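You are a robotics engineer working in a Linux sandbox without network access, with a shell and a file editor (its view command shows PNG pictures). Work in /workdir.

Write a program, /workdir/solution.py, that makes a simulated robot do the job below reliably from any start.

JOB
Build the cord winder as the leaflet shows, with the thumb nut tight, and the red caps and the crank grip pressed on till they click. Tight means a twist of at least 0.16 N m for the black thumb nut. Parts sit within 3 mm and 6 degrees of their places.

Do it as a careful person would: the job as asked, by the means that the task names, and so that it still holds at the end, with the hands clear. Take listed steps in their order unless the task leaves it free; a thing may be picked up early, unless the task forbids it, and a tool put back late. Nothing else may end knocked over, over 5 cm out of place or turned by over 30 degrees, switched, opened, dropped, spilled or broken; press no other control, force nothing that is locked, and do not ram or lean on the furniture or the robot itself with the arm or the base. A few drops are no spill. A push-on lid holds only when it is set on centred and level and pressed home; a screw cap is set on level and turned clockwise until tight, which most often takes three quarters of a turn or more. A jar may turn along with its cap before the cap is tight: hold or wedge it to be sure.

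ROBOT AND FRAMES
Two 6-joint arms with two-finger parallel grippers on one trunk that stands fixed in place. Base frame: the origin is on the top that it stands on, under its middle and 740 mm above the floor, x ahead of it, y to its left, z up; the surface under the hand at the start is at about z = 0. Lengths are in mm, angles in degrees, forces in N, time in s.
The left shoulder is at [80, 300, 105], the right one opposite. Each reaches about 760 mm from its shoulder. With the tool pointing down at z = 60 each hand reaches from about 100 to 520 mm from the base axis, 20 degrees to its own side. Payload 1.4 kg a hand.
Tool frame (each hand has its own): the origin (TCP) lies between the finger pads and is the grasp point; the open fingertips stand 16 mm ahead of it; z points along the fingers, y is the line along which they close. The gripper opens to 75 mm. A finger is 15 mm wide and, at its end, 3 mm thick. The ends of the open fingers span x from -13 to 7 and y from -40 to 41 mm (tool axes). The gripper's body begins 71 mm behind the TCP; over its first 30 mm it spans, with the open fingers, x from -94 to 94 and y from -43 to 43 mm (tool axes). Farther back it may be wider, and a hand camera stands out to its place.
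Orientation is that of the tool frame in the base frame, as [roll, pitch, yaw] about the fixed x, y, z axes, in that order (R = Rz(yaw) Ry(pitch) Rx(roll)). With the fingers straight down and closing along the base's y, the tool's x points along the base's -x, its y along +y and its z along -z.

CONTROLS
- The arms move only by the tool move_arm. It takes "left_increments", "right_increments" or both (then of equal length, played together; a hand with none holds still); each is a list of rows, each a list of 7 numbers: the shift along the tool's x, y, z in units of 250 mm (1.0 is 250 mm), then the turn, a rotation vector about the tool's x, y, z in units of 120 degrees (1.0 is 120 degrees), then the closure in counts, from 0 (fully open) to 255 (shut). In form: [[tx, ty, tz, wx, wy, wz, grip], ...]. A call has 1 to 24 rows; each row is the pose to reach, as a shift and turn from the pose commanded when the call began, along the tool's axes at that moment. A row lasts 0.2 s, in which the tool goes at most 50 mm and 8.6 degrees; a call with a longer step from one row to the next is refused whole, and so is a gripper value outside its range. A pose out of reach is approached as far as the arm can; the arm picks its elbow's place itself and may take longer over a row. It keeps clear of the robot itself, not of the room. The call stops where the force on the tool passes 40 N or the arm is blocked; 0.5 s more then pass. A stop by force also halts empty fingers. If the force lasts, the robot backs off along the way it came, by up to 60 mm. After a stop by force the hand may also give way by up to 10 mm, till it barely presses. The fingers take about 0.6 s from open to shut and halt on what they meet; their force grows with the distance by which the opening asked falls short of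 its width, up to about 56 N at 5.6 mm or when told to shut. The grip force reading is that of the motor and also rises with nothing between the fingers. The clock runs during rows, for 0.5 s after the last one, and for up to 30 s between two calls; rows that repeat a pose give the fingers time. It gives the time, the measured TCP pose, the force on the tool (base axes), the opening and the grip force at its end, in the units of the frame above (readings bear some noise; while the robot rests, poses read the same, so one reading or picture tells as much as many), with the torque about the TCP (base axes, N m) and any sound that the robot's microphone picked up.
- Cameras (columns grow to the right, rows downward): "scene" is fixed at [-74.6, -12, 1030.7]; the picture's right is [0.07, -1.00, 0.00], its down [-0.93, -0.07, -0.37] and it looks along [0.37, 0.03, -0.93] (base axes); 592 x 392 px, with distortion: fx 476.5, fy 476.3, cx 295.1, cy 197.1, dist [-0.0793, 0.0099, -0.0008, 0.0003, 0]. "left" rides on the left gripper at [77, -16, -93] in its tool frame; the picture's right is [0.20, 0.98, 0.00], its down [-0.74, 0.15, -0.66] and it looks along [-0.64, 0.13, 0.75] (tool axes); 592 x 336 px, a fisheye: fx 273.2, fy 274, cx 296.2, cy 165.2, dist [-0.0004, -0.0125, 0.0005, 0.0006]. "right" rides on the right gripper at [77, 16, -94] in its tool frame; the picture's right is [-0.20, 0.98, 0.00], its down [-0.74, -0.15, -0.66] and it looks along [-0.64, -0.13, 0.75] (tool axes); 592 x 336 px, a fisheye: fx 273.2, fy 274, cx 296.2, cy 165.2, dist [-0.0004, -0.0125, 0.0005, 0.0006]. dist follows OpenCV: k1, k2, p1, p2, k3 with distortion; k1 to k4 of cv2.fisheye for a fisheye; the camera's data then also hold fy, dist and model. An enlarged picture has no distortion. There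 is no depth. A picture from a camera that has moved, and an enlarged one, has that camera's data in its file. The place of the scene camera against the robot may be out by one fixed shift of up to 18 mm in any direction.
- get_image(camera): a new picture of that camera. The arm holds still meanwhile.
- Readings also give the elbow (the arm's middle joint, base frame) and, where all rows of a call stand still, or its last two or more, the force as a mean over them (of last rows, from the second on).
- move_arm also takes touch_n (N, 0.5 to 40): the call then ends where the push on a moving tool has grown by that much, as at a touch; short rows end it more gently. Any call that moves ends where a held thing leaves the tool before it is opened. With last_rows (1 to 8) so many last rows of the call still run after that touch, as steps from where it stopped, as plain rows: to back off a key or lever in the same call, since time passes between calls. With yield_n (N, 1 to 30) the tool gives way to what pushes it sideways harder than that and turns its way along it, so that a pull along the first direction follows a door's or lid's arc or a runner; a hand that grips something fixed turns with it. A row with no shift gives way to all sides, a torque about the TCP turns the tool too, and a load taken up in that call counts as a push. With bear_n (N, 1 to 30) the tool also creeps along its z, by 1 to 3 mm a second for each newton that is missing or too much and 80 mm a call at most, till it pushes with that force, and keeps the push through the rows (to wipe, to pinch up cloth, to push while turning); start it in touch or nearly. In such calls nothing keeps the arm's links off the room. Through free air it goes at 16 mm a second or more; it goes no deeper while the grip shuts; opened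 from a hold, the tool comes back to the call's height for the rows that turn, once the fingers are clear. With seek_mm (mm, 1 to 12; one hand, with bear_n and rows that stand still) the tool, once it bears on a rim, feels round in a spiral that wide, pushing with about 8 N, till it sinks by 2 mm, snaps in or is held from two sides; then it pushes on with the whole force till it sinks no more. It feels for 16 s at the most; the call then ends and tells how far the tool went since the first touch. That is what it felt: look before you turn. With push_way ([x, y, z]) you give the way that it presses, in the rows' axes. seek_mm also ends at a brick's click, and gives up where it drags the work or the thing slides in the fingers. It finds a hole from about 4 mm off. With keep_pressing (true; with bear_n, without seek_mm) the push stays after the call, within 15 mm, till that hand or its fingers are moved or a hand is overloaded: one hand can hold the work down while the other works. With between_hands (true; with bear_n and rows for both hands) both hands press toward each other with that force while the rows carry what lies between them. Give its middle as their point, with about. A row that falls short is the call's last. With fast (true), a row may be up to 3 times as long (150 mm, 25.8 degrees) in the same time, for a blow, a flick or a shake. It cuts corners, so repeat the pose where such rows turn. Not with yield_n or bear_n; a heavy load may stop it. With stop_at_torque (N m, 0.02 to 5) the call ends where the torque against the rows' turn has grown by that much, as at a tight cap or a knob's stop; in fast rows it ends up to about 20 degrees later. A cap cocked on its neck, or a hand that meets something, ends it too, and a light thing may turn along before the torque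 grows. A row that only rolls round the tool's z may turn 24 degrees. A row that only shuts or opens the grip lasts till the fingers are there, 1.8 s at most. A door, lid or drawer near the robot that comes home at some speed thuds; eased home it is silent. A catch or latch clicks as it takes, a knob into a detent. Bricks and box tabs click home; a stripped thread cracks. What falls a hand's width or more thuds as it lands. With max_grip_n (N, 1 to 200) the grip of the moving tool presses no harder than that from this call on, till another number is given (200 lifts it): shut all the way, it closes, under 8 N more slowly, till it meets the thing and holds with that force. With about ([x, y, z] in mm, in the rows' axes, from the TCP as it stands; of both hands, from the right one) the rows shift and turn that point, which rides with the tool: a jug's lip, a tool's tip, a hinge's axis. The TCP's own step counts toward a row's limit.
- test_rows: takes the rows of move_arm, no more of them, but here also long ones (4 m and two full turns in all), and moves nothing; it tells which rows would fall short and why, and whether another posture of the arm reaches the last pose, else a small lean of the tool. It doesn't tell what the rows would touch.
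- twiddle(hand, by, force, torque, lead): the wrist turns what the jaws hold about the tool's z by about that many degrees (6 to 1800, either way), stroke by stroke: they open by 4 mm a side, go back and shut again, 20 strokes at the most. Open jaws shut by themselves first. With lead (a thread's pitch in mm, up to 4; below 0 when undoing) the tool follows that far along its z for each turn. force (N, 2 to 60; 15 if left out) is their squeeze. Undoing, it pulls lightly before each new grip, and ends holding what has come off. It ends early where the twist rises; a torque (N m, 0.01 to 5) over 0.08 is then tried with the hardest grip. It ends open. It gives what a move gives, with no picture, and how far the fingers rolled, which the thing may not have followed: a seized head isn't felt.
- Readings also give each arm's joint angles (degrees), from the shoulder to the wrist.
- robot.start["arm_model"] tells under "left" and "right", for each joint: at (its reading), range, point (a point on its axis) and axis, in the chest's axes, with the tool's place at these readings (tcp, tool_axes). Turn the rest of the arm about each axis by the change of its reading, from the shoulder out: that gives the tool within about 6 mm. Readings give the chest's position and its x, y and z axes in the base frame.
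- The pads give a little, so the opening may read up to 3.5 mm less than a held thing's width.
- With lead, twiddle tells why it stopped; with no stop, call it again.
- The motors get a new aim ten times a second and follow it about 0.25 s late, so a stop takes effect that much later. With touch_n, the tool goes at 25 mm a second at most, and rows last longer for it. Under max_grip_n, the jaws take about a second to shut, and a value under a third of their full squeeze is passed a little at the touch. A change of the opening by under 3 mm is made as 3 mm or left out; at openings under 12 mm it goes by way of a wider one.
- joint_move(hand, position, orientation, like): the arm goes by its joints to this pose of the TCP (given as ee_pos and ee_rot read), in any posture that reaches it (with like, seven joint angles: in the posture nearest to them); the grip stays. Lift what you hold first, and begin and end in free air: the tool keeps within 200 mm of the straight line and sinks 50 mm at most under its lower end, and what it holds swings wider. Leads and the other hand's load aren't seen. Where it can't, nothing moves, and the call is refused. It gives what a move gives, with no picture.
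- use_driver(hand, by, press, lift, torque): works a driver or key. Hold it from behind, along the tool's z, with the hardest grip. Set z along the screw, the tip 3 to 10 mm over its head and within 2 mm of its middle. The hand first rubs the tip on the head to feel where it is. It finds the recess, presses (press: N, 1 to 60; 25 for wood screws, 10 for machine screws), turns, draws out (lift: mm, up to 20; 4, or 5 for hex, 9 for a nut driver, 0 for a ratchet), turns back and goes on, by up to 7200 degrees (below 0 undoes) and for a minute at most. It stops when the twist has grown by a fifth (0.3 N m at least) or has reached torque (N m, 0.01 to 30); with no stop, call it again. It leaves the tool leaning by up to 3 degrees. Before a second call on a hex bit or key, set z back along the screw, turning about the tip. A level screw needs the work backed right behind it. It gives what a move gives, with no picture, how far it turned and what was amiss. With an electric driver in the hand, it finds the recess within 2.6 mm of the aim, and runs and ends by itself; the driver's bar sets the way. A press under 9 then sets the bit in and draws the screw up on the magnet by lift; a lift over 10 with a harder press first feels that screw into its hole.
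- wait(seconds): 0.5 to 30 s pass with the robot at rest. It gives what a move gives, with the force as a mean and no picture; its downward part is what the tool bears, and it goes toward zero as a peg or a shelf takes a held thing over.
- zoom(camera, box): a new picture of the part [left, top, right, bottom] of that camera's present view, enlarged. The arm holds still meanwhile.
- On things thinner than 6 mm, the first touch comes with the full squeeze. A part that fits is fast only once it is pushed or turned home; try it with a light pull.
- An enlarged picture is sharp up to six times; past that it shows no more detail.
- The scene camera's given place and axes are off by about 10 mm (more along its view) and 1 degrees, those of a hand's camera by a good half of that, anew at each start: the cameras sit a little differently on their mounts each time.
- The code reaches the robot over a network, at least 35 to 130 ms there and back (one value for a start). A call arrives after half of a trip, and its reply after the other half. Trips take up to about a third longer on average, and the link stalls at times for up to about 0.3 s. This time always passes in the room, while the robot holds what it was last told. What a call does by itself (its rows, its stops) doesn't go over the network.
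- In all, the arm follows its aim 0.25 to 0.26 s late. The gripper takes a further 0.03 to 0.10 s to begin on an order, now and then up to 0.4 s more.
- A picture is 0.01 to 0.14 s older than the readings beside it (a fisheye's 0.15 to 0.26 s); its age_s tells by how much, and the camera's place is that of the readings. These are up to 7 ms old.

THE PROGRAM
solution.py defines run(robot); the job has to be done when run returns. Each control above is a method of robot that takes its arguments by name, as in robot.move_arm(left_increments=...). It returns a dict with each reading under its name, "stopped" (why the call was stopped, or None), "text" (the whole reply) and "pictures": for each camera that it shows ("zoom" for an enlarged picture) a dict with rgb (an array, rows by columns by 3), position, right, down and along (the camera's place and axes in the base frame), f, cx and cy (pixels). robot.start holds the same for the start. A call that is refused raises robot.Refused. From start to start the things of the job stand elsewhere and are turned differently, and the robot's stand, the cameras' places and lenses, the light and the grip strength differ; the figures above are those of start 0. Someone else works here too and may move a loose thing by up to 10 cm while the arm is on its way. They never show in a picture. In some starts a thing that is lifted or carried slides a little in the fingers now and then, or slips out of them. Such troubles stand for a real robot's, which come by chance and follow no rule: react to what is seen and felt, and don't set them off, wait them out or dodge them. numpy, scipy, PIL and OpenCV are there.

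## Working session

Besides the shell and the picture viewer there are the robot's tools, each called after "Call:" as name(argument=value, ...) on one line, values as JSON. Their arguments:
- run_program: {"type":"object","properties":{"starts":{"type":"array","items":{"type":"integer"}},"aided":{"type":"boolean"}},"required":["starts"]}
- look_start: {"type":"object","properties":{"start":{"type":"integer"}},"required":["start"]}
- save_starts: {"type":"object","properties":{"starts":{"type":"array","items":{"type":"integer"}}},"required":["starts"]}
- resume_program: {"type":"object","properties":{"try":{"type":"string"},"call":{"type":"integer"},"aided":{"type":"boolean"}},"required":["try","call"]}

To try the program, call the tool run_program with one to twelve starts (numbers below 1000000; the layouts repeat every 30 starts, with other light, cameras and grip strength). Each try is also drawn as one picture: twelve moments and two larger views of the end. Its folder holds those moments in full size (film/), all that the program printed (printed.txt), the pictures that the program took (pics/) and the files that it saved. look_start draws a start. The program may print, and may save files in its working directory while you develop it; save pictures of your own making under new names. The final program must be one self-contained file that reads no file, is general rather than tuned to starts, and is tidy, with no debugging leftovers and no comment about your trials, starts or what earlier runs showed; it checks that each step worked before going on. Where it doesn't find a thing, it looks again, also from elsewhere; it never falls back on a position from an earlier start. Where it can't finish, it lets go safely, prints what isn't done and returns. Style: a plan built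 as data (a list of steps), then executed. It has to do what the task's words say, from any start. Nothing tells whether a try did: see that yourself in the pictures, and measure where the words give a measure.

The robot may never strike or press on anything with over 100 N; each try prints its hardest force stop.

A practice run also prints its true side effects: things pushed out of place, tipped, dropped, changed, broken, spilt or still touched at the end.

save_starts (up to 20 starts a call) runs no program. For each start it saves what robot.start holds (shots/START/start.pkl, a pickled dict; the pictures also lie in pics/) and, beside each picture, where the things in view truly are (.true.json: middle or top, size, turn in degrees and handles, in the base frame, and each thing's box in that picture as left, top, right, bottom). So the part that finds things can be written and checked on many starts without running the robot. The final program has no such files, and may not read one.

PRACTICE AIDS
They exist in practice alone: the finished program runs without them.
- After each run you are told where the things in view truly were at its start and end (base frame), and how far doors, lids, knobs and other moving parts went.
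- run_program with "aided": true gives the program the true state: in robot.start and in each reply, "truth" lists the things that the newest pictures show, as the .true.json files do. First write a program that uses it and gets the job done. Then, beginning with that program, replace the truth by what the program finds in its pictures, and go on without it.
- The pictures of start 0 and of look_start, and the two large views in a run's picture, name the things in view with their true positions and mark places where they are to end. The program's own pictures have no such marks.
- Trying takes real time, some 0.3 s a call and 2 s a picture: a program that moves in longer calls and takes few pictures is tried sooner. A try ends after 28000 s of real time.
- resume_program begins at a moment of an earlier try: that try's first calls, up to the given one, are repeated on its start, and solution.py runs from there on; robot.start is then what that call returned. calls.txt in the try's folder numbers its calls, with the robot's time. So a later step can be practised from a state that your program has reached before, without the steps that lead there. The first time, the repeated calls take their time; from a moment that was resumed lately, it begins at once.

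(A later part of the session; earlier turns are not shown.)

```bash
cd /workdir && cat src/h_work.py
```

```text
# ------------------------------------------------------------------ taking a part and putting it down

# How far from the shaft a part has to stand for a hand to get at it once the reel is there.
REEL_SPACE = 130.0


def padded(body, margin):
    corners = body.corners()
    return np.vstack([corners + way * margin for way in np.vstack([np.eye(3), -np.eye(3)])])


def fine_fit(view, part, others, spread, reach, axes=np.eye(4)):
    """The fit of a part that is known to within reach; its colour helps if that is far."""
    others = view.near(part, others + view.hand)
    windows = narrowing(reach * view.scale(part.corners()).max())
    plain = part.kind.colour in ("white", "black") or part.kind.lying
    by_colour = windows if reach > 1.5 and not plain else []
    return Fit([(view, [part], others)], part.middle, spread, by_colour,
               windows[len(by_colour):] + [5, 4, 3, 2.5, 2, 2], axes, SLACK)


def along_sight(camera, point, rise):
    """The shift, along the camera's line of sight, that raises the point by so much."""
    ray = point - camera[:3, 3]
    return shift(*(ray * rise / ray[2]))


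def check_posture(view, table, part, merit):
    """Makes sure that no other posture of a loose part has clearly more merit in the view."""
    postures = part.kind.upright.postures
    if len(postures) > 1:
        rival = recognise([view], postures, part.pose[:3, 3], table.bodies([part]))
        dbg('rival', postures.index(rival.kind), rival.pose[:3, 3], '%.0f %.2f' % (heading(rival.pose[:2, 0]), rival.merit))
        if rival.merit > merit + 0.2:
            table.parts[table.parts.index(part)] = rival
            raise Trouble(f"the {part.kind.name} doesn't rest as it seemed to")


def locate(view, table, part, reach):
    """The pose of a loose part as the view shows it; the part is given up as lost if it doesn't."""
    others = table.bodies([part])
    found = fit_resting(view, part, others, reach)
    rise = 0 if found.merit > GOOD_MERIT else part.pose[2, 3] - found.pose[2, 3]
    best = 0.42, along_sight(view.camera, found.middle, rise) @ found.pose if found.merit > FAIR_MERIT else None
    turn = 3 if part.kind.marks or part.kind.lying else 0.01
    for guess, doubt in ((found, 1), (part, 3), (part, 1.5), (part, 5)):
        fit = fine_fit(view, guess, others, [3, 3, 0.7, 0.3, 0.3, turn], doubt)
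        if fit.quality > best[0] + 0.03:
            best = fit.quality, fit.move @ guess.pose
        if best[0] > 0.62:
            break
    dbg('sight', part.kind.name, best[1] is not None and (best[1] - part.pose)[:3, 3], 'merit %.2f q %.2f' % (found.merit, best[0]))
    if best[0] < 0.6:
        check_posture(view, table, part, max(found.merit, FAIR_MERIT))
    if best[1] is None:
        table.lose(part)
        raise Trouble(f"the {part.kind.name} isn't where it was")
    return best[1]


def sight_loose(view, table, part, reach):
    """Brings a loose part's pose up to date; gives its foot as the arm sees it."""
    pose = locate(view, table, part, reach)
    moved = np.linalg.norm(pose[:2, 3] - part.pose[:2, 3])
    part.pose = pose if part.kind.marks else shift(*pose[:2, 3], part.pose[2, 3]) @ spin(2, heading(pose[:2, 0]))
    if moved > 10:
        raise Trouble(f"the {part.kind.name} has been moved")
    return pose[:3, 3]


def check_neighbours(view, table, part):
    """Makes sure that the loose parts which the view shows around this one are still there."""
    for other in table.parts:
        near = np.linalg.norm(other.middle - part.middle) < 130 and other is not part
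        if near and not other.fitted and view.clarity(other, table.bodies([other])) > 1.4:
            locate(view, table, other, 12)


def centred(pose):
    """The nearest pose in the hand that the two flat pads allow: the axis midway between them."""
    turn = aligning(pose[:3, 2], unit(pose[:3, 2] * [1, 0, 1]))
    return motion(np.r_[0, -pose[1, 3], 0, turn], pose[:3, 3]) @ pose


# How far a held part may be from where it is thought to be, along and about axes of which y crosses
# the pads and z is the part's own: in a fresh hold, at a later look, and after a slide.
FRESH_HOLD = [0.8, 0.2, 1.2, 0.2, 0.5, 1]
SAME_HOLD = [0.05, 0.05, 1, 0.03, 0.03, 1]
SLID_HOLD = [4, 0.3, 6, 0.4, 10, 1]


def sight_held(arm, table, view, spread=SAME_HOLD):
    """Brings the pose of the part in the hand up to date."""
    load, tool, others = arm.load, arm.tool, table.bodies()
    if not arm.grips(load.kind):
        raise Trouble(f"the {load.kind.name} is no longer in the {arm.name} hand")
    start = tool @ (centred(load.pose) if spread is FRESH_HOLD else load.pose)
    axes = motion(np.r_[0, 0, 0, aligning(-tool[:3, 2], start[:3, 2])], np.zeros(3)) @ tool
    guesses = [(start, spread, reach) for reach in (0.5, 1.5, 3)]
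    guesses += [(tool @ centred(inverse(tool) @ shift(z=-drop) @ start), SLID_HOLD, 4) for drop in (0, 4, 8, 13)]
    best = -1.0, start
    for pose, doubt, reach in guesses:
        part = Part(load.kind, turned_to_marks(view, load.kind, pose, view.hand) if load.kind.marks else pose)
        fit = fine_fit(view, part, others, doubt, reach, axes)
        if fit.quality > best[0] + (0.15 if doubt is SLID_HOLD else 0.03):
            best = fit.quality, fit.move @ part.pose
            dbg('   slid?', 'q %.2f' % fit.quality) if doubt is SLID_HOLD else None
        if best[0] > 0.7:
            break
    dbg('held', 'q %.2f' % best[0], 'change', _step(inverse(tool) @ best[1] @ inverse(load.pose), load.pose[:3, 3]), 'at', (inverse(tool) @ best[1])[:3, 3], 'lean %.1f' % lean(best[1]), 'w', arm.opening)
    if best[0] < 0.3:
        raise Trouble(f"the {load.kind.name} can't be made out in the {arm.name} hand")
    load.pose = inverse(tool) @ best[1]


def pick(grasp, table):
    arm, part, kind = grasp.arm, grasp.part, grasp.part.kind

    def tool_for(foot, back):
        return grasp.pick_pose(foot, grasp.pick_bearing) @ shift(z=-back)

    travel(arm, table, tool_for(part.pose[:3, 3], HOVER))
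    arm.set_opening(kind.width + PICK_PLAY, max_grip_n=200)
    view = arm.view(WIDE_BOX)
    foot = sight_loose(view, table, part, 20)
    check_neighbours(view, table, part)
    arm.line(tool_for(foot, 16))
    foot = sight_loose(arm.view_of(padded(part, 5)), table, part, 5)
    arm.settle(tool_for(foot, 0), 1.8, 3)
    arm.set_opening(0)
    dbg('closed', arm.opening, arm.tool[:3, 3] - tool_for(foot, 0)[:3, 3])
    if not arm.grips(kind):
        arm.set_opening(kind.width + PICK_PLAY)
        table.lose(part)
        raise Trouble(f"the {arm.name} hand didn't get hold of the {kind.name}")
    table.parts.remove(part)
    arm.load = Part(kind.upright, inverse(arm.tool) @ shift(z=foot[2] - part.pose[2, 3]) @ part.pose @ kind.turn)
    arm.line(shift(z=25) @ arm.tool, free=False)
    sight_held(arm, table, arm.view_of(padded(arm.load.moved(arm.tool), 6)), FRESH_HOLD)


def upright_tool(load, foot, bearing):
    """The tool, facing along the bearing, with which the load is upright with its foot at that point."""
    tool = hand_pose((0, 0, 0), bearing, 0)
    held = tool @ load.pose
    return motion(np.r_[foot - held[:3, 3], aligning(held[:3, 2], UP)], held[:3, 3]) @ tool


def ways_down(load):
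    """The load in each posture in which the hand can put it down, the best first.

    Where that takes a steep tilt, it is put down leaning by a part of what would topple it.
    """
    level = load.pose @ spin(2, heading(load.pose[1, :2]) - 90) if len(load.kind.postures) > 1 else load.pose
    for posture in load.kind.postures:
        for roll in (0, 180)[:1 + posture.lying]:
            pose = level @ spin(2, roll) @ inverse(posture.turn)
            tilt, leeway = heading(-pose[[2, 0], 2]), 0.4 * heading((posture.height, posture.footprint))
            leaning = math.radians(np.clip(tilt - np.clip(tilt, -25, 41), -leeway, leeway))
            if abs(tilt) < 62:
                pose = motion([0, 0, 0, 0, -leaning, 0], pose[:3, 3]) @ pose
                yield Part(posture, pose @ shift(z=-abs(leaning) * posture.footprint / 2))


def free_place(arm, load, cloud):
    """A place on the table and a bearing for putting the load down, so that it can be taken again; or None."""
    places = np.array([(x, y, 0.0) for x in range(-100, 200, 15) for y in range(-310, 390, 15)
                       if math.dist((x, y), SHAFT) > REEL_SPACE + 15])
    room = cKDTree(cloud[:, :2]).query(places[:, :2])[0] - load.kind.radius
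    merits = np.minimum(room, 60) - 0.2 * np.abs(np.linalg.norm(places[:, :2] - arm.foot, axis=1) - 330)

    def rate(foot, bearing):
        tools = [upright_tool(load, foot + UP * z, bearing) for z in (0, 30)]
        if load.fallen:
            again = heading((tools[0] @ load.pose)[:2, 0]) + 180 if load.kind.lying else bearing
            tools += [grasp_pose(foot, load.kind, again, RIGHTING_TILT) @ shift(z=-back) for back in (0, HOVER)]
        return ease(arm, tools, load.kind.width + PICK_PLAY, cloud)

    for foot in places[np.argsort(-merits)][:80]:
        rating, bearing = best_bearing(arm.bearing_to(foot), lambda bearing: rate(foot, bearing))
        if rating > -8:
            return foot, bearing
    return None


def put_down(arm, table):
    """Puts the part in the hand down on a free place of the table, as nearly upright as the hold allows."""
    for load in ways_down(arm.load):
        place = free_place(arm, load, table.cloud())
        if place:
            break
    else:
        raise Trouble(f"there is no free place for the {arm.load.kind.name}")
    foot, bearing = place
    travel(arm, table, upright_tool(load, foot + UP * 25, bearing))
    arm.line(upright_tool(load, foot - UP * 3, bearing), pace=4, free=False)
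    arm.relax()
    pose, arm.load = arm.tool @ load.pose, None
    dbg('put down', load.kind.name, load.kind.upright.postures.index(load.kind), pose[:3, 3], 'lean %.1f' % lean(pose), 'bearing %.0f tilt %.0f' % (bearing, 180 - lean(arm.tool)))
    table.parts.append(Part(load.kind, shift(*pose[:2, 3]) @ spin(2, heading(pose[:2, 0]))))
    arm.set_opening(load.kind.width + PICK_PLAY)
    arm.line(shift(z=15) @ arm.tool @ shift(z=-20))


def set_aside(arms, table, parts, attempt):
    """Moves one of the parts to a place where it is easy to take, or else a part that is in the way."""
    beside = [other for other in table.parts if not other.fitted and other not in parts
              and any(math.dist(other.middle, part.middle) < other.kind.radius + 60 for part in parts)]
    grasp = choose_grasp(arms, table, parts, None, attempt) or choose_grasp(arms, table, beside, None, attempt)
    if not grasp:
        table.lose(parts[0])
        raise Trouble(f"no hand can take the {parts[0].kind.name} where it seems to be")
    dbg('ASIDE', grasp.part.kind.name, grasp.arm.name, grasp.part.pose[:2, 3], 'tilt', grasp.tilt, 'rating %.1f' % grasp.rating)
    make_room(arms, table, grasp.arm)
    pick(grasp, table)
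    put_down(grasp.arm, table)
    if grasp.part in beside:
        raise Trouble(f"the {grasp.part.kind.name} was in the way")


def from_shaft(part):
    return math.dist(part.pose[:2, 3], SHAFT)


def candidates(table, step):
    """The parts to choose from: one that hangs on the post already, else one that crowds the shaft, else all."""
    parts = table.loose(step.kind)
    if not parts:
        raise Trouble(f"no {step.kind.name} is to be found")
    hanging = [part for part in parts if math.dist(part.pose[:2, 3], step.pose(table, 0)[:2, 3]) < 5]
    return hanging or [part for part in parts if from_shaft(part) < REEL_SPACE] or parts


# ------------------------------------------------------------------ putting a part on its post

def rough_turn(view, reel, others):
    """By how many degrees the reel has turned, going by where its colours lie in the view."""
    corners = view.project(np.vstack([part.corners() for part in reel]))
    low, high = np.maximum(corners.min(0), 0), np.minimum(corners.max(0), view.size)
    pitch = 1.4 * view.scale(reel[-1].middle)
    pixels = np.stack(np.meshgrid(*[np.arange(a, b, pitch) for a, b in zip(low, high)]), -1).reshape(-1, 2)
    before = view.cast(others, pixels)[0]
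    levels = {part.kind.colour: sample(view.colour(part.kind.colour), pixels) for part in reel}
    rest = 1 - np.max(list(levels.values()), axis=0)
    table = np.array([levels.get(solid.colour, rest) for part in reel for solid in part.solids] + [rest])

    def agreement(turn):
        reach, owner = view.cast([part.moved(about_shaft(turn)) for part in reel], pixels)
        return table[np.where(reach < before, owner, -1), np.arange(len(pixels))].sum() - 0.4 * abs(turn)

    rough = max(range(-28, 29, 4), key=agreement)
    return max(range(rough - 2, rough + 3), key=agreement)


# How far the winder may be from where the arm takes it to be: at a first look and at a later one.
FIRST_LOOK = [2, 2, 1, 0.4, 0.4, 0.4]
LATER_LOOK = [0.5, 0.5, 0.15, 0.15, 0.15, 0.15]
SEATED = 2.5


def sight_fixture(arm, table, step, view, reach):
    """Ties the arm's frame to the winder, where the view shows it well, and notes how the reel is turned."""
    reel, end = table.reel(), step.pose(table, step.top)[:3, 3]
    windows = narrowing(reach * view.scale(end))
    rounds = windows, windows[-2:] + [5, 4, 3, 2.5, 2, 2]
    frame = [table.plate] + [part for part in table.parts if part.fitted and part not in reel]
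    pieces = [Body([solid], part.pose) for part in reel for solid in part.solids]
    still = [piece for piece in pieces if np.linalg.norm(piece.corners().mean(0)[:2] - SHAFT) < 5]

    def others(but):
        return view.hand + ([arm.load.moved(arm.tool)] if arm.load else []) + table.bodies(but + [table.leaflet])

    fit = Fit([(view, frame + still, others(frame + reel) + [piece for piece in pieces if piece not in still])],
              end, FIRST_LOOK if reach > 2 else LATER_LOOK, *rounds, slack=SLACK)
    dbg('fixture', 'q %.2f n %d' % (fit.quality, fit.count), _step(fit.move, end))
    if fit.quality < 0.4 or fit.count < 40:
        return
    arm.correct(inverse(fit.move), view)
    if reel:
        rough = rough_turn(view, reel, others(reel))
        table.turn_reel(rough)
        axis, play = np.r_[SHAFT, end[2]], 0.4 if step.carrier else 0.01
        fit = Fit([(view, reel, others(reel))], axis, [play, play, play / 4, play, play, 1.5], *rounds, slack=SLACK)
        turn = math.degrees(step_of(fit.move, axis)[5])
        dbg('   reel q %.2f' % fit.quality, _step(fit.move, axis), 'rough', rough)
        table.turn_reel(turn)
        arm.correct(about_shaft(turn) @ inverse(fit.move), view)


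def height_on_post(view, table, step, part):
    """The height at which the view shows the part on its post; None if it doesn't."""
    on_post = inverse(step.pose(table, 0)) @ part.pose
    best = 0.47 if part.kind is PEG else 0.35, None
    for height in [on_post[2, 3], *np.arange(step.seat, step.top + 2, 4)]:
        guess = Part(part.kind, step.pose(table, height) @ spin(2, heading(on_post[:2, 0])))
< truncated lines 298-443 >
... 'lean %.1f' % lean(self.arm.tool @ self.arm.load.pose))

    def let_go(self):
        """Opens the hand and lifts it; gives the part, which should now be on its seat."""
        arm, step, table = self.arm, self.step, self.table
        held, above = arm.tool @ arm.load.pose, self.tool_for(step.top + ABOVE)
        if step.carrier:
            dragged = wrap(heading(held[:2, 3] - SHAFT) - heading(step.pose(table, 0)[:2, 3] - SHAFT))
            table.turn_reel(dragged if abs(dragged) > 2.5 else 0)
        yaw = wrap(heading(held[:2, 0]), 60 if step.kind is ORANGE else 360)
        part = Part(step.kind, shift(*step.pose(table, step.seat)[:3, 3]) @ spin(2, yaw))
        arm.load = None
        table.parts.append(part)
        arm.set_opening(step.kind.width + RELEASE_PLAY)
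        arm.line(shift(z=above[2, 3] - arm.tool[2, 3]) @ arm.tool)
        return part


def put_on(arms, table, step, attempt, pressed=False):
    """Puts a part on its post and makes sure that it sits on its seat."""
    fitting = Fitting(arms, table, step, attempt)
    try:
        fitting.thread_on()
        if pressed:
            fitting.press()
    except Trouble:
        if fitting.arm.grips(step.kind):
            raise
    fitting.arm.relax()
    part = fitting.let_go()
    above = sight_on_post(fitting.arm, table, step, part) - step.seat
    if above > SEATED:
        raise Trouble(f"the {step.kind.name} hangs {above:.0f} mm above its seat")
    if pressed and not fitting.clicked:
        raise Trouble(f"the {step.kind.name} hasn't clicked")
    part.pose = shift(z=-above) @ part.pose
    part.steps.append(step)


def clear_and_put_on(arms, table, step, attempt):
    """First moves the small parts that would be hard to get at beside the reel."""
    for part in [part for part in table.parts if not part.fitted and not part.kind.marks]:
        if from_shaft(part) < REEL_SPACE:
            set_aside(arms, table, [part], attempt)
    put_on(arms, table, step, attempt)


def click_on(arms, table, step, attempt):
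    put_on(arms, table, step, attempt, pressed=True)


def check_again(arm, table, step, part):
    """Looks at a fitted part from other sides; its step is undone if it is off its seat."""
    above = sight_on_post(arm, table, step, part) - step.seat
    if above > SEATED:
        part.steps.clear()
        raise Trouble(f"the {part.kind.name} has come {above:.0f} mm off its seat")
    part.pose = shift(z=-above) @ part.pose


# ------------------------------------------------------------------ standing the pegs on their studs

# The opening that takes in a peg which is cocked on its stud, and how much higher than usual it is closed.
COCKED_OPENING, COCKED_RISE = 62.0, 19.0


def straighten(arm, table, peg):
    """Closes the fingers loosely round a peg's top, from two sides. If it is cocked on its stud, it slides down."""
    step, cloud = peg.steps[0], table.cloud([peg])

    def hold(bearing):
        tools = [grasp_pose(peg.pose[:3, 3] + COCKED_RISE * UP, PEG, bearing, tilt) for tilt in TILTS[1:5]]
        rated = [(ease(arm, [tool, shift(z=35) @ tool], COCKED_OPENING, cloud), tool) for tool in tools]
        return max(rated, key=lambda pair: pair[0])

    rating, middle = best_bearing(arm.bearing_to(peg.middle), lambda way: min(hold(way - 45)[0], hold(way + 45)[0]))
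    dbg('STRAIGHTEN', step.name, 'rating %.1f' % rating, 'swing %.0f' % (middle - arm.bearing_to(peg.middle)))
    if rating < -20:
        raise Trouble(f"the {arm.name} hand can't get round the {PEG.name}")
    for bearing in (middle - 45, middle + 45):
        travel(arm, table, shift(z=35) @ hold(bearing)[1])
        arm.set_opening(COCKED_OPENING)
        sight_fixture(arm, table, step, arm.view(WIDE_BOX), 3)
        arm.settle(hold(bearing)[1], 1.5, 3)
        arm.set_opening(PEG.width + 3)
        arm.set_opening(PEG.width + PICK_PLAY)
        arm.line(shift(z=35) @ arm.tool)


def stands(view, table, peg):
    height = height_on_post(view, table, peg.steps[0], peg)
    return height is not None and height < peg.steps[0].seat + SEATED


def check_pegs(arm, table, swing):
    """Makes sure that the fitted pegs stand; the step of one that can't be made to is undone."""
    pegs = table.fitted(PEG)
    travel(arm, table, lookout(arm, (*SHAFT, 60), swing, 25, 200))
    view = arm.view(WIDE_BOX)
    sight_fixture(arm, table, pegs[-1].steps[0], view, 3)
    for peg in [peg for peg in pegs if not stands(view, table, peg)]:
        try:
            straighten(arm, table, peg)
            check_again(arm, table, peg.steps[0], peg)
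        except Trouble:
            dbg('PEG OFF', _tb.format_exc()[-90:])
            peg.steps.clear()
    if table.fitted(PEG) != pegs:
        raise Trouble(f"a {PEG.name} doesn't stand on its stud")


def set_peg(arms, table, step, attempt):
    """Lets a peg slide down its stud by itself, as a peg that rubs there can jolt the others off theirs."""
    fitting = Fitting(arms, table, step, attempt)
    try:
        fitting.pass_gate(*step.gates[0], sure=7.0)
    except Trouble:
        if fitting.arm.grips(PEG):
            raise
    fitting.let_go().steps.append(step)
    check_pegs(fitting.arm, table, 0)


def pegs_upright(arms, table, step, attempt):
    """Looks at the pegs from two more sides, as one that is cocked toward the camera seems to stand."""
    orange = table.fitted(ORANGE)[0]
    arm = nearest_arm(arms, table, orange)
    for swing in (30, -30):
        check_pegs(arm, table, swing)
    orange.steps.append(step)


# ------------------------------------------------------------------ turning the nut

PITCH = 1.25
NUT_OPENING = NUT.width + RELEASE_PLAY + 2
RUNNING_GRIP, RUNNING_TORQUE, TIGHT_TORQUE = 14.0, 0.15, 0.28


class Spanner:
    """Turns the nut about the shaft in strokes of one hand."""

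    def __init__(self, arm, table, nut):
        self.arm, self.nut, self.own = arm, nut, arm.bearing_to(nut.middle)
        cloud = table.cloud([nut])

        def stroke_for(tilt):
            self.tilt = tilt
            ends = [next((swing for swing in np.arange(7, 80, 7.0)
                          if ease(arm, [self.tool_for(way * swing)], NUT_OPENING, cloud) < -8), 84) - 7
                    for way in (1, -1)]
            return np.arange(ends[0], -ends[1] - 1, -7.0)

        self.stroke = stroke_for(max((20, 27, 15, 34), key=lambda tilt: len(stroke_for(tilt))))
        dbg('stroke', self.tilt, self.stroke[0], self.stroke[-1])

    def tool_for(self, swing):
        return grasp_pose(self.nut.pose[:3, 3], NUT, self.own + swing, self.tilt)

    @property
    def swing(self):
        return wrap(heading(-self.arm.tool[:2, 0]) - self.own)

    def turn(self, swings, squeeze, torque):
        """One stroke from a new grip; tells how far it went and whether the twist rose by the torque."""
        arm = self.arm
        back = np.linspace(self.swing, swings[0], int(abs(self.swing - swings[0]) / 7) + 2)[1:]
        arm.follow([arm.joints_for(self.tool_for(swing)) for swing in back], 45)
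        arm.set_opening(0, max_grip_n=squeeze)
        try:
            if not arm.grips(NUT):
                raise Trouble("the hand doesn't get hold of the thumb nut")
            way = [arm.joints_for(shift(z=-2) @ self.tool_for(swing)) for swing in swings[1:]]
            stopped = not arm.follow(way, 45, free=False, stop_at_torque=torque)
            went = swings[0] - self.swing
            dbg('turned by %.0f' % went, stopped, arm.reply[arm.name + '_torque'], arm.opening)
            arm.relax()
        finally:
            arm.set_opening(NUT_OPENING)
        return went, stopped

    def run_down(self, seat):
        """Turns the nut clockwise till a hard grip can't turn it on; tells whether it came to that."""
        for _ in range(int(3000 / np.ptp(self.stroke))):
            went, stopped = self.turn(self.stroke, RUNNING_GRIP, RUNNING_TORQUE)
            self.nut.pose[2, 3] = max(seat, self.nut.pose[2, 3] - PITCH * went / 360)
            while stopped:
                went, stopped = self.turn(np.arange(21, -22, -2.0), 200, TIGHT_TORQUE)
                if stopped and went < 9:
                    return True
        return False


def tighten(arms, table, step, attempt):
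    """Screws the nut down and makes sure that it is tight on its seat."""
    nut = table.fitted(NUT)[0]
    arm = nearest_arm(arms, table, nut)
    spanner = Spanner(arm, table, nut)
    travel(arm, table, shift(z=30) @ spanner.tool_for(0))
    arm.set_opening(NUT_OPENING)
    start = sight_on_post(arm, table, step, nut)
    arm.line(shift(z=30) @ spanner.tool_for(0))
    arm.line(spanner.tool_for(0))
    tight = spanner.run_down(step.seat)
    arm.line(shift(z=30) @ arm.tool)
    arm.line(shift(z=30) @ spanner.tool_for(0))
    height = sight_on_post(arm, table, step, nut)
    if not tight and height > max(start - 1, step.seat + 6):
        nut.steps.clear()
        raise Trouble("the thumb nut doesn't take the thread")
    if not tight or height > step.seat + SEATED:
        raise Trouble("the thumb nut isn't tight on its seat")
    nut.steps.append(step)


# ------------------------------------------------------------------ turning the crank to the front

CRANK_OPENING, CRANK_GRIP = GRIP.width + PICK_PLAY, 8.0
# The longest stroke, and how far the reel trails the soft arm in a long one (degrees).
CRANK_STROKE, CRANK_LAG = 68.0, 1.5


def crank_angle(table):
    return heading(table.fitted(YELLOW)[0].pose[:2, 0])


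def crank_stroke(table, bearing):
    """Poses of a hand that holds the grip and turns the crank toward the front, as far as one stroke goes."""
    tool = grasp_pose(table.fitted(GRIP)[0].pose[:3, 3] + 3 * UP, GRIP, bearing, 20)
    lag = np.clip(crank_angle(table) / 3, -CRANK_LAG, CRANK_LAG)
    turn = -np.clip(crank_angle(table) + lag, -CRANK_STROKE, CRANK_STROKE)
    return [about_shaft(turn * share) @ tool for share in np.linspace(0, 1, 9)]


def turn_crank(arm, table, step):
    """One stroke, between two looks. The hand bears down a little, so as not to pull at the grip."""
    grip, cloud = table.fitted(GRIP)[0], table.cloud(table.reel())
    liked = arm.bearing_to(grip.middle) + np.clip(crank_angle(table), -CRANK_STROKE, CRANK_STROKE) / 2
    _, bearing = best_bearing(liked, lambda bearing: ease(arm, crank_stroke(table, bearing)[::4], CRANK_OPENING, cloud))
    travel(arm, table, shift(z=35) @ crank_stroke(table, bearing)[0])
    arm.set_opening(CRANK_OPENING)
    check_again(arm, table, step, grip)
    stroke = crank_stroke(table, bearing)
    arm.line(shift(z=35) @ stroke[0])
    arm.settle(stroke[0], 1.5, 3)
    arm.set_opening(0, max_grip_n=CRANK_GRIP)
    start = arm.tool
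    try:
        way = [arm.joints_for(shift(z=start[2, 3] - tool[2, 3] - 1.5) @ tool) for tool in stroke[1:]]
        arm.follow(way, 8, free=False)
        dbg('cranked', arm.opening, arm.tool[:3, 3] - stroke[-1][:3, 3], arm.tool[2, 3] - start[2, 3], 'F', arm.reply[arm.name + '_force'])
        arm.relax()
    finally:
        table.turn_reel(heading((arm.tool @ inverse(start))[:2, 0]))
        arm.set_opening(CRANK_OPENING)
    arm.line(shift(z=35) @ arm.tool)
    check_again(arm, table, step, grip)


def crank_to_front(arms, table, step, attempt):
    """Turns the reel by its grip till it stands as in the leaflet's view from above."""
    grip = table.fitted(GRIP)[0]
    arm = nearest_arm(arms, table, grip)
    for strokes in range(6):
        dbg('CRANK at %.1f' % crank_angle(table))
        if abs(crank_angle(table)) < 1.3 + 0.1 * strokes:
            grip.steps.append(step)
            return
        turn_crank(arm, table, step)
    raise Trouble("the crank doesn't come to the front")


# ------------------------------------------------------------------ the plan

PIN_GATES = [(PIN_TOP, 0.7)]
SHAFT_GATES = [(SHAFT_TOP, 1.5), (126.7, 1.3)]
PEG_GATES = [(100.4, 3.0)]
THREAD_GATES = [(SHAFT_TOP, 0.7)]
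CRANK_GATES = [(CRANK_TOP, 0.7)]
PLAN = [
    *[Step(f"grey roller {n}", put_on, ROLLER, None, at, PIN_GATES, 46.4) for n, at in enumerate(PINS, 1)],
    *[Step(f"red cap {n}", click_on, CAP, None, at, PIN_GATES, 76.9) for n, at in enumerate(PINS, 1)],
    Step("lower white ring", put_on, RING, None, SHAFT, SHAFT_GATES, 20.4),
    Step("orange disc", clear_and_put_on, ORANGE, None, SHAFT, SHAFT_GATES, 30.4),
    *[Step(f"blue peg {n}", set_peg, PEG, ORANGE, at, [(STUD_TOP, 0.8)], 8.0)
      for n, at in enumerate(sorted(STUDS, key=lambda at: at[1] - at[0]), 1)],
    Step("all pegs upright", pegs_upright, ORANGE, None, SHAFT, SHAFT_GATES, 30.4),
    Step("yellow disc", put_on, YELLOW, None, SHAFT, SHAFT_GATES + PEG_GATES, 88.4),
    Step("upper white ring", put_on, RING, None, SHAFT, SHAFT_GATES, 116.4),
    Step("thumb nut on the shaft", put_on, NUT, None, SHAFT, THREAD_GATES, 134.3),
    Step("thumb nut tight", tighten, NUT, None, SHAFT, THREAD_GATES, 126.7),
    Step("green crank grip", click_on, GRIP, YELLOW, CRANK, CRANK_GATES, 8.5),
    Step("crank to the front", crank_to_front, GRIP, YELLOW, CRANK, CRANK_GATES, 8.5),
]
ATTEMPTS = 10


def undone(table):
    return [step for step in PLAN if not any(step in part.steps for part in table.parts)]


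def empty_hands(arms, table):
    """Puts down what the hands still hold, and notes where they lost what they don't."""
    for arm in arms:
        if arm.load and arm.grips(arm.load.kind):
            arm.relax()
            put_down(arm, table)
        elif arm.load:
            dbg('LOST', arm.load.kind.name, arm.tool[:3, 3], arm.robot.get_image(camera="scene") and '')
            arm.load = None
            table.hints.append(arm.tool[:3, 3] * [1, 1, 0])


def execute(arms, table, mishaps):
    """Does the plan's steps in their order; one that fails is tried again, up to a point."""
    attempts = dict.fromkeys(PLAN, 0)
    while undone(table) and max(attempts.values()) < ATTEMPTS:
        step = undone(table)[0]
        dbg(_save(arms, table, PLAN.index(step)))
        try:
            empty_hands(arms, table)
            find_missing(arms, table)
            step.action(arms, table, step, attempts[step])
        except mishaps as trouble:
            dbg('TROUBLE', trouble, '' if isinstance(trouble, Trouble) else _tb.format_exc())
            print(f"{step.name}: {trouble}")
            attempts[step] += 1


def stand_clear(arms, table, mishaps):
    for arm in arms:
        try:
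            empty_hands([arm], table)
            park(arm, table)
        except mishaps as trouble:
            print(f"The {arm.name} hand can't stand clear: {trouble}")


def run(robot):
    arms, table = [Arm(robot, name) for name in SIDES], Table()
    mishaps = (Trouble, robot.Refused, ValueError)
    try:
        survey(arms, table)
    except mishaps as trouble:
        print(f"Nothing is built: {trouble}")
        return
    execute(arms, table, mishaps)
    stand_clear(arms, table, mishaps)
    left = [step.name for step in undone(table)]
    print("Not done: " + ", ".join(left) if left else "The cord winder is built.")
```

```bash
cd /workdir && sed -n 296,446p src/h_work.py
```

```text
    for height in [on_post[2, 3], *np.arange(step.seat, step.top + 2, 4)]:
        guess = Part(part.kind, step.pose(table, height) @ spin(2, heading(on_post[:2, 0])))
        fit = fine_fit(view, guess, table.bodies([part]), [0.5, 0.5, 3, 1, 1, 2], 2.5)
        if fit.quality > best[0] + 0.03:
            best = fit.quality, height + step_of(fit.move, guess.middle)[2]
        if best[0] > 0.65:
            break
    dbg('SEATED', step.name, 'q %.2f' % best[0], None if best[1] is None else '%+.1f' % (best[1] - step.seat))
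    return best[1]


def sight_on_post(arm, table, step, part):
    """Finds at what height the part is on its post, looking again from elsewhere unless it is as low as
    expected. It is given up as lost if no look shows it there."""
    expected, heights = part.pose[2, 3] - step.pose(table, 0)[2, 3], []
    for swing in (None, 25, -25):
        if swing:
            travel(arm, table, lookout(arm, part.middle, swing, 25, 215))
        on_post = inverse(step.pose(table, 0)) @ part.pose
        view = arm.view(WIDE_BOX) if swing else arm.view_of(padded(part, 25))
        sight_fixture(arm, table, step, view, 3 if swing else 2)
        part.pose = step.pose(table, 0) @ on_post
        height = height_on_post(view, table, step, part)
        if height is not None:
            heights.append(height)
            part.pose = shift(z=height - on_post[2, 3]) @ part.pose
            if height < expected + SEATED:
                return height
    if not heights:
        table.lose(part)
        raise Trouble(f"the {part.kind.name} isn't on its post")
    return heights[-1]


class Fitting:
    """Takes a part and brings it onto its post."""

    def __init__(self, arms, table, step, attempt):
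        grasp = choose_grasp(arms, table, candidates(table, step), step, attempt)
        if not grasp:
            set_aside(arms, table, candidates(table, step), attempt)
            raise Trouble(f"the {step.kind.name} had to be moved to get a good hold of it")
        dbg('STEP', step.name, grasp.arm.name, grasp.part.pose[:2, 3], 'tilt', grasp.tilt, 'bearings %.0f %.0f' % (grasp.pick_bearing, wrap(grasp.place_bearing)), 'rating %.1f' % grasp.rating)
        self.arm, self.bearing, self.table, self.step = grasp.arm, grasp.place_bearing, table, step
        make_room(arms, table, self.arm)
        pick(grasp, table)
        travel(self.arm, table, self.tool_for(step.top + ABOVE))
        view = self.arm.view(WIDE_BOX)
        sight_held(self.arm, table, view)
        sight_fixture(self.arm, table, step, view, 3)
        self.arm.heard = ""

    @property
    def foot(self):
        return carry(self.arm.tool, self.arm.load.pose[:3, 3])

    @property
    def height(self):
        return self.foot[2] - self.step.pose(self.table, 0)[2, 3]

    @property
    def clicked(self):
        return "snap" in self.arm.heard or "click" in self.arm.heard

    def tool_for(self, height):
        """The tool, near the planned bearing, with which the part is upright at this height."""
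        load, foot = self.arm.load, self.step.pose(self.table, height)[:3, 3]
        tool = upright_tool(load, foot, self.bearing)
        if not load.kind.marks:
            return tool
        askew = wrap(heading((tool @ load.pose)[:2, 0]) - wanted_yaw(self.table, load.kind), 60)
        return upright_tool(load, foot, self.bearing - askew)

    def look(self):
        arm, end = self.arm, self.step.pose(self.table, self.step.top)
        below = carry(end, [(x, y, -45) for x, y in around(25)])
        view = arm.view_of(np.vstack([padded(arm.load.moved(arm.tool), 4), below]))
        sight_held(arm, self.table, view)
        sight_fixture(arm, self.table, self.step, view, 1.5)

    def centre(self, gate, aside, within):
        """Nudges the wrist till a turn of the shoulder alone would take the part's foot through the gate."""
        for tries_left in range(6, -1, -1):
            self.look()
            target = self.step.pose(self.table, gate)[:3, 3] + carry(spin(2, self.bearing), (*aside, 0))
            slopes = self.arm.slopes(self.foot)[:, [1, 3, 4]]
            turns = np.linalg.solve(slopes, target - self.foot)
            misses = (np.abs(turns) * np.linalg.norm(slopes, axis=0))[1:]
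            dbg('miss', misses * np.sign(turns[1:]), 'gap %.1f' % (self.height - gate))
            if np.linalg.norm(misses) < within + 0.05 * (6 - tries_left) or not tries_left:
                return
            if misses.max() > 4 or self.height < gate + 1.5:
                self.arm.line(self.tool_for(gate + GAP + max(gate + 1.5 - self.height, 0)), pace=5, free=False)
            else:
                self.arm.nudge(np.r_[0, 0, 0, turns[1:] * (misses > 0.6 * within), 0])

    def plunge(self, gate, sure):
        """Lowers the part at the gate, pushing harder if it seems to be part way in; tells whether it is through."""
        through = gate - min(sure, 0.7 * (gate - self.step.seat))
        for depth, below in ((self.height - gate + 1.64 * sure, np.inf), (4, np.inf), (8, gate - 1)):
            if through <= self.height < below:
                self.arm.plunge(self.foot, depth)
                dbg('PLUNGE', self.step.name, gate, self.foot - self.step.pose(self.table, gate)[:3, 3], 'F', self.arm.reply[self.arm.name + '_force'], 'BLOCKED' * int(self.height > through))
        return self.height < through

    def rest_on(self, gate):
        """A part that rests on a gate is at its height; what the looks missed lies along the line of sight."""
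        arm, error = self.arm, self.height - gate
        move = along_sight(arm.tool @ arm.mount, self.foot, np.clip(error, -1, 0.3) - error)
        dbg('RESTS', move[:3, 3])
        arm.load.pose = inverse(arm.tool) @ move @ arm.tool @ arm.load.pose

    def pass_gate(self, gate, within, sure=5.5):
        """Takes the part so many mm past a height where it may catch; tries again, a little aside, if it does."""
        for aside in ((0, 0), (0, 0), (0, 0), (1.5, 0), (-1.5, 0), (0, 1.5), (0, -1.5), (3, 0), (-3, 0)):
            self.arm.line(self.tool_for(gate + GAP), pace=6, free=gate == self.step.top)
            self.centre(gate, within * np.array(aside), within)
            if self.plunge(gate, sure):
                return
            self.rest_on(gate)
        raise Trouble(f"the {self.step.kind.name} doesn't go onto its post")

    def lower(self, height):
        """Takes the part down to the height, with a light push if it lags."""
        for beyond in (1, 6, 12):
            self.arm.line(self.tool_for(height - beyond), pace=4, free=False)
            dbg('lowered to seat%+.1f: %+.1f' % (height - beyond - self.step.seat, self.height - self.step.seat), (self.foot - self.step.pose(self.table, 0)[:3, 3])[:2], 'F', self.arm.reply[self.arm.name + '_force'], 'w', self.arm.opening)
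            if self.height < height + SEATED:
                return True
        return False

    def thread_on(self):
        """Takes the part through its gates and as far down as it goes."""
        for gate, within in self.step.gates:
            self.pass_gate(gate, within)
        if not self.lower(lowest_hold(self.step)):
            self.look()
            if self.height > self.step.top - 3:
                raise Trouble(f"the {self.step.kind.name} sits on the end of its post")

    def press(self):
        """Pushes the part straight down, harder and harder, till it clicks."""
        start = self.foot
        for force in range(8, 33, 4):
            if self.clicked:
                return
            self.arm.push(self.foot, np.r_[0.4 * (start - self.foot)[:2], -force])
            dbg('pressed', force, '%+.1f' % (self.height - self.step.seat), (self.foot - start)[:2], 'F', self.arm.reply[self.arm.name + '_force'], 'lean %.1f' % lean(self.arm.tool @ self.arm.load.pose))

    def let_go(self):
        """Opens the hand and lifts it; gives the part, which should now be on its seat."""
```

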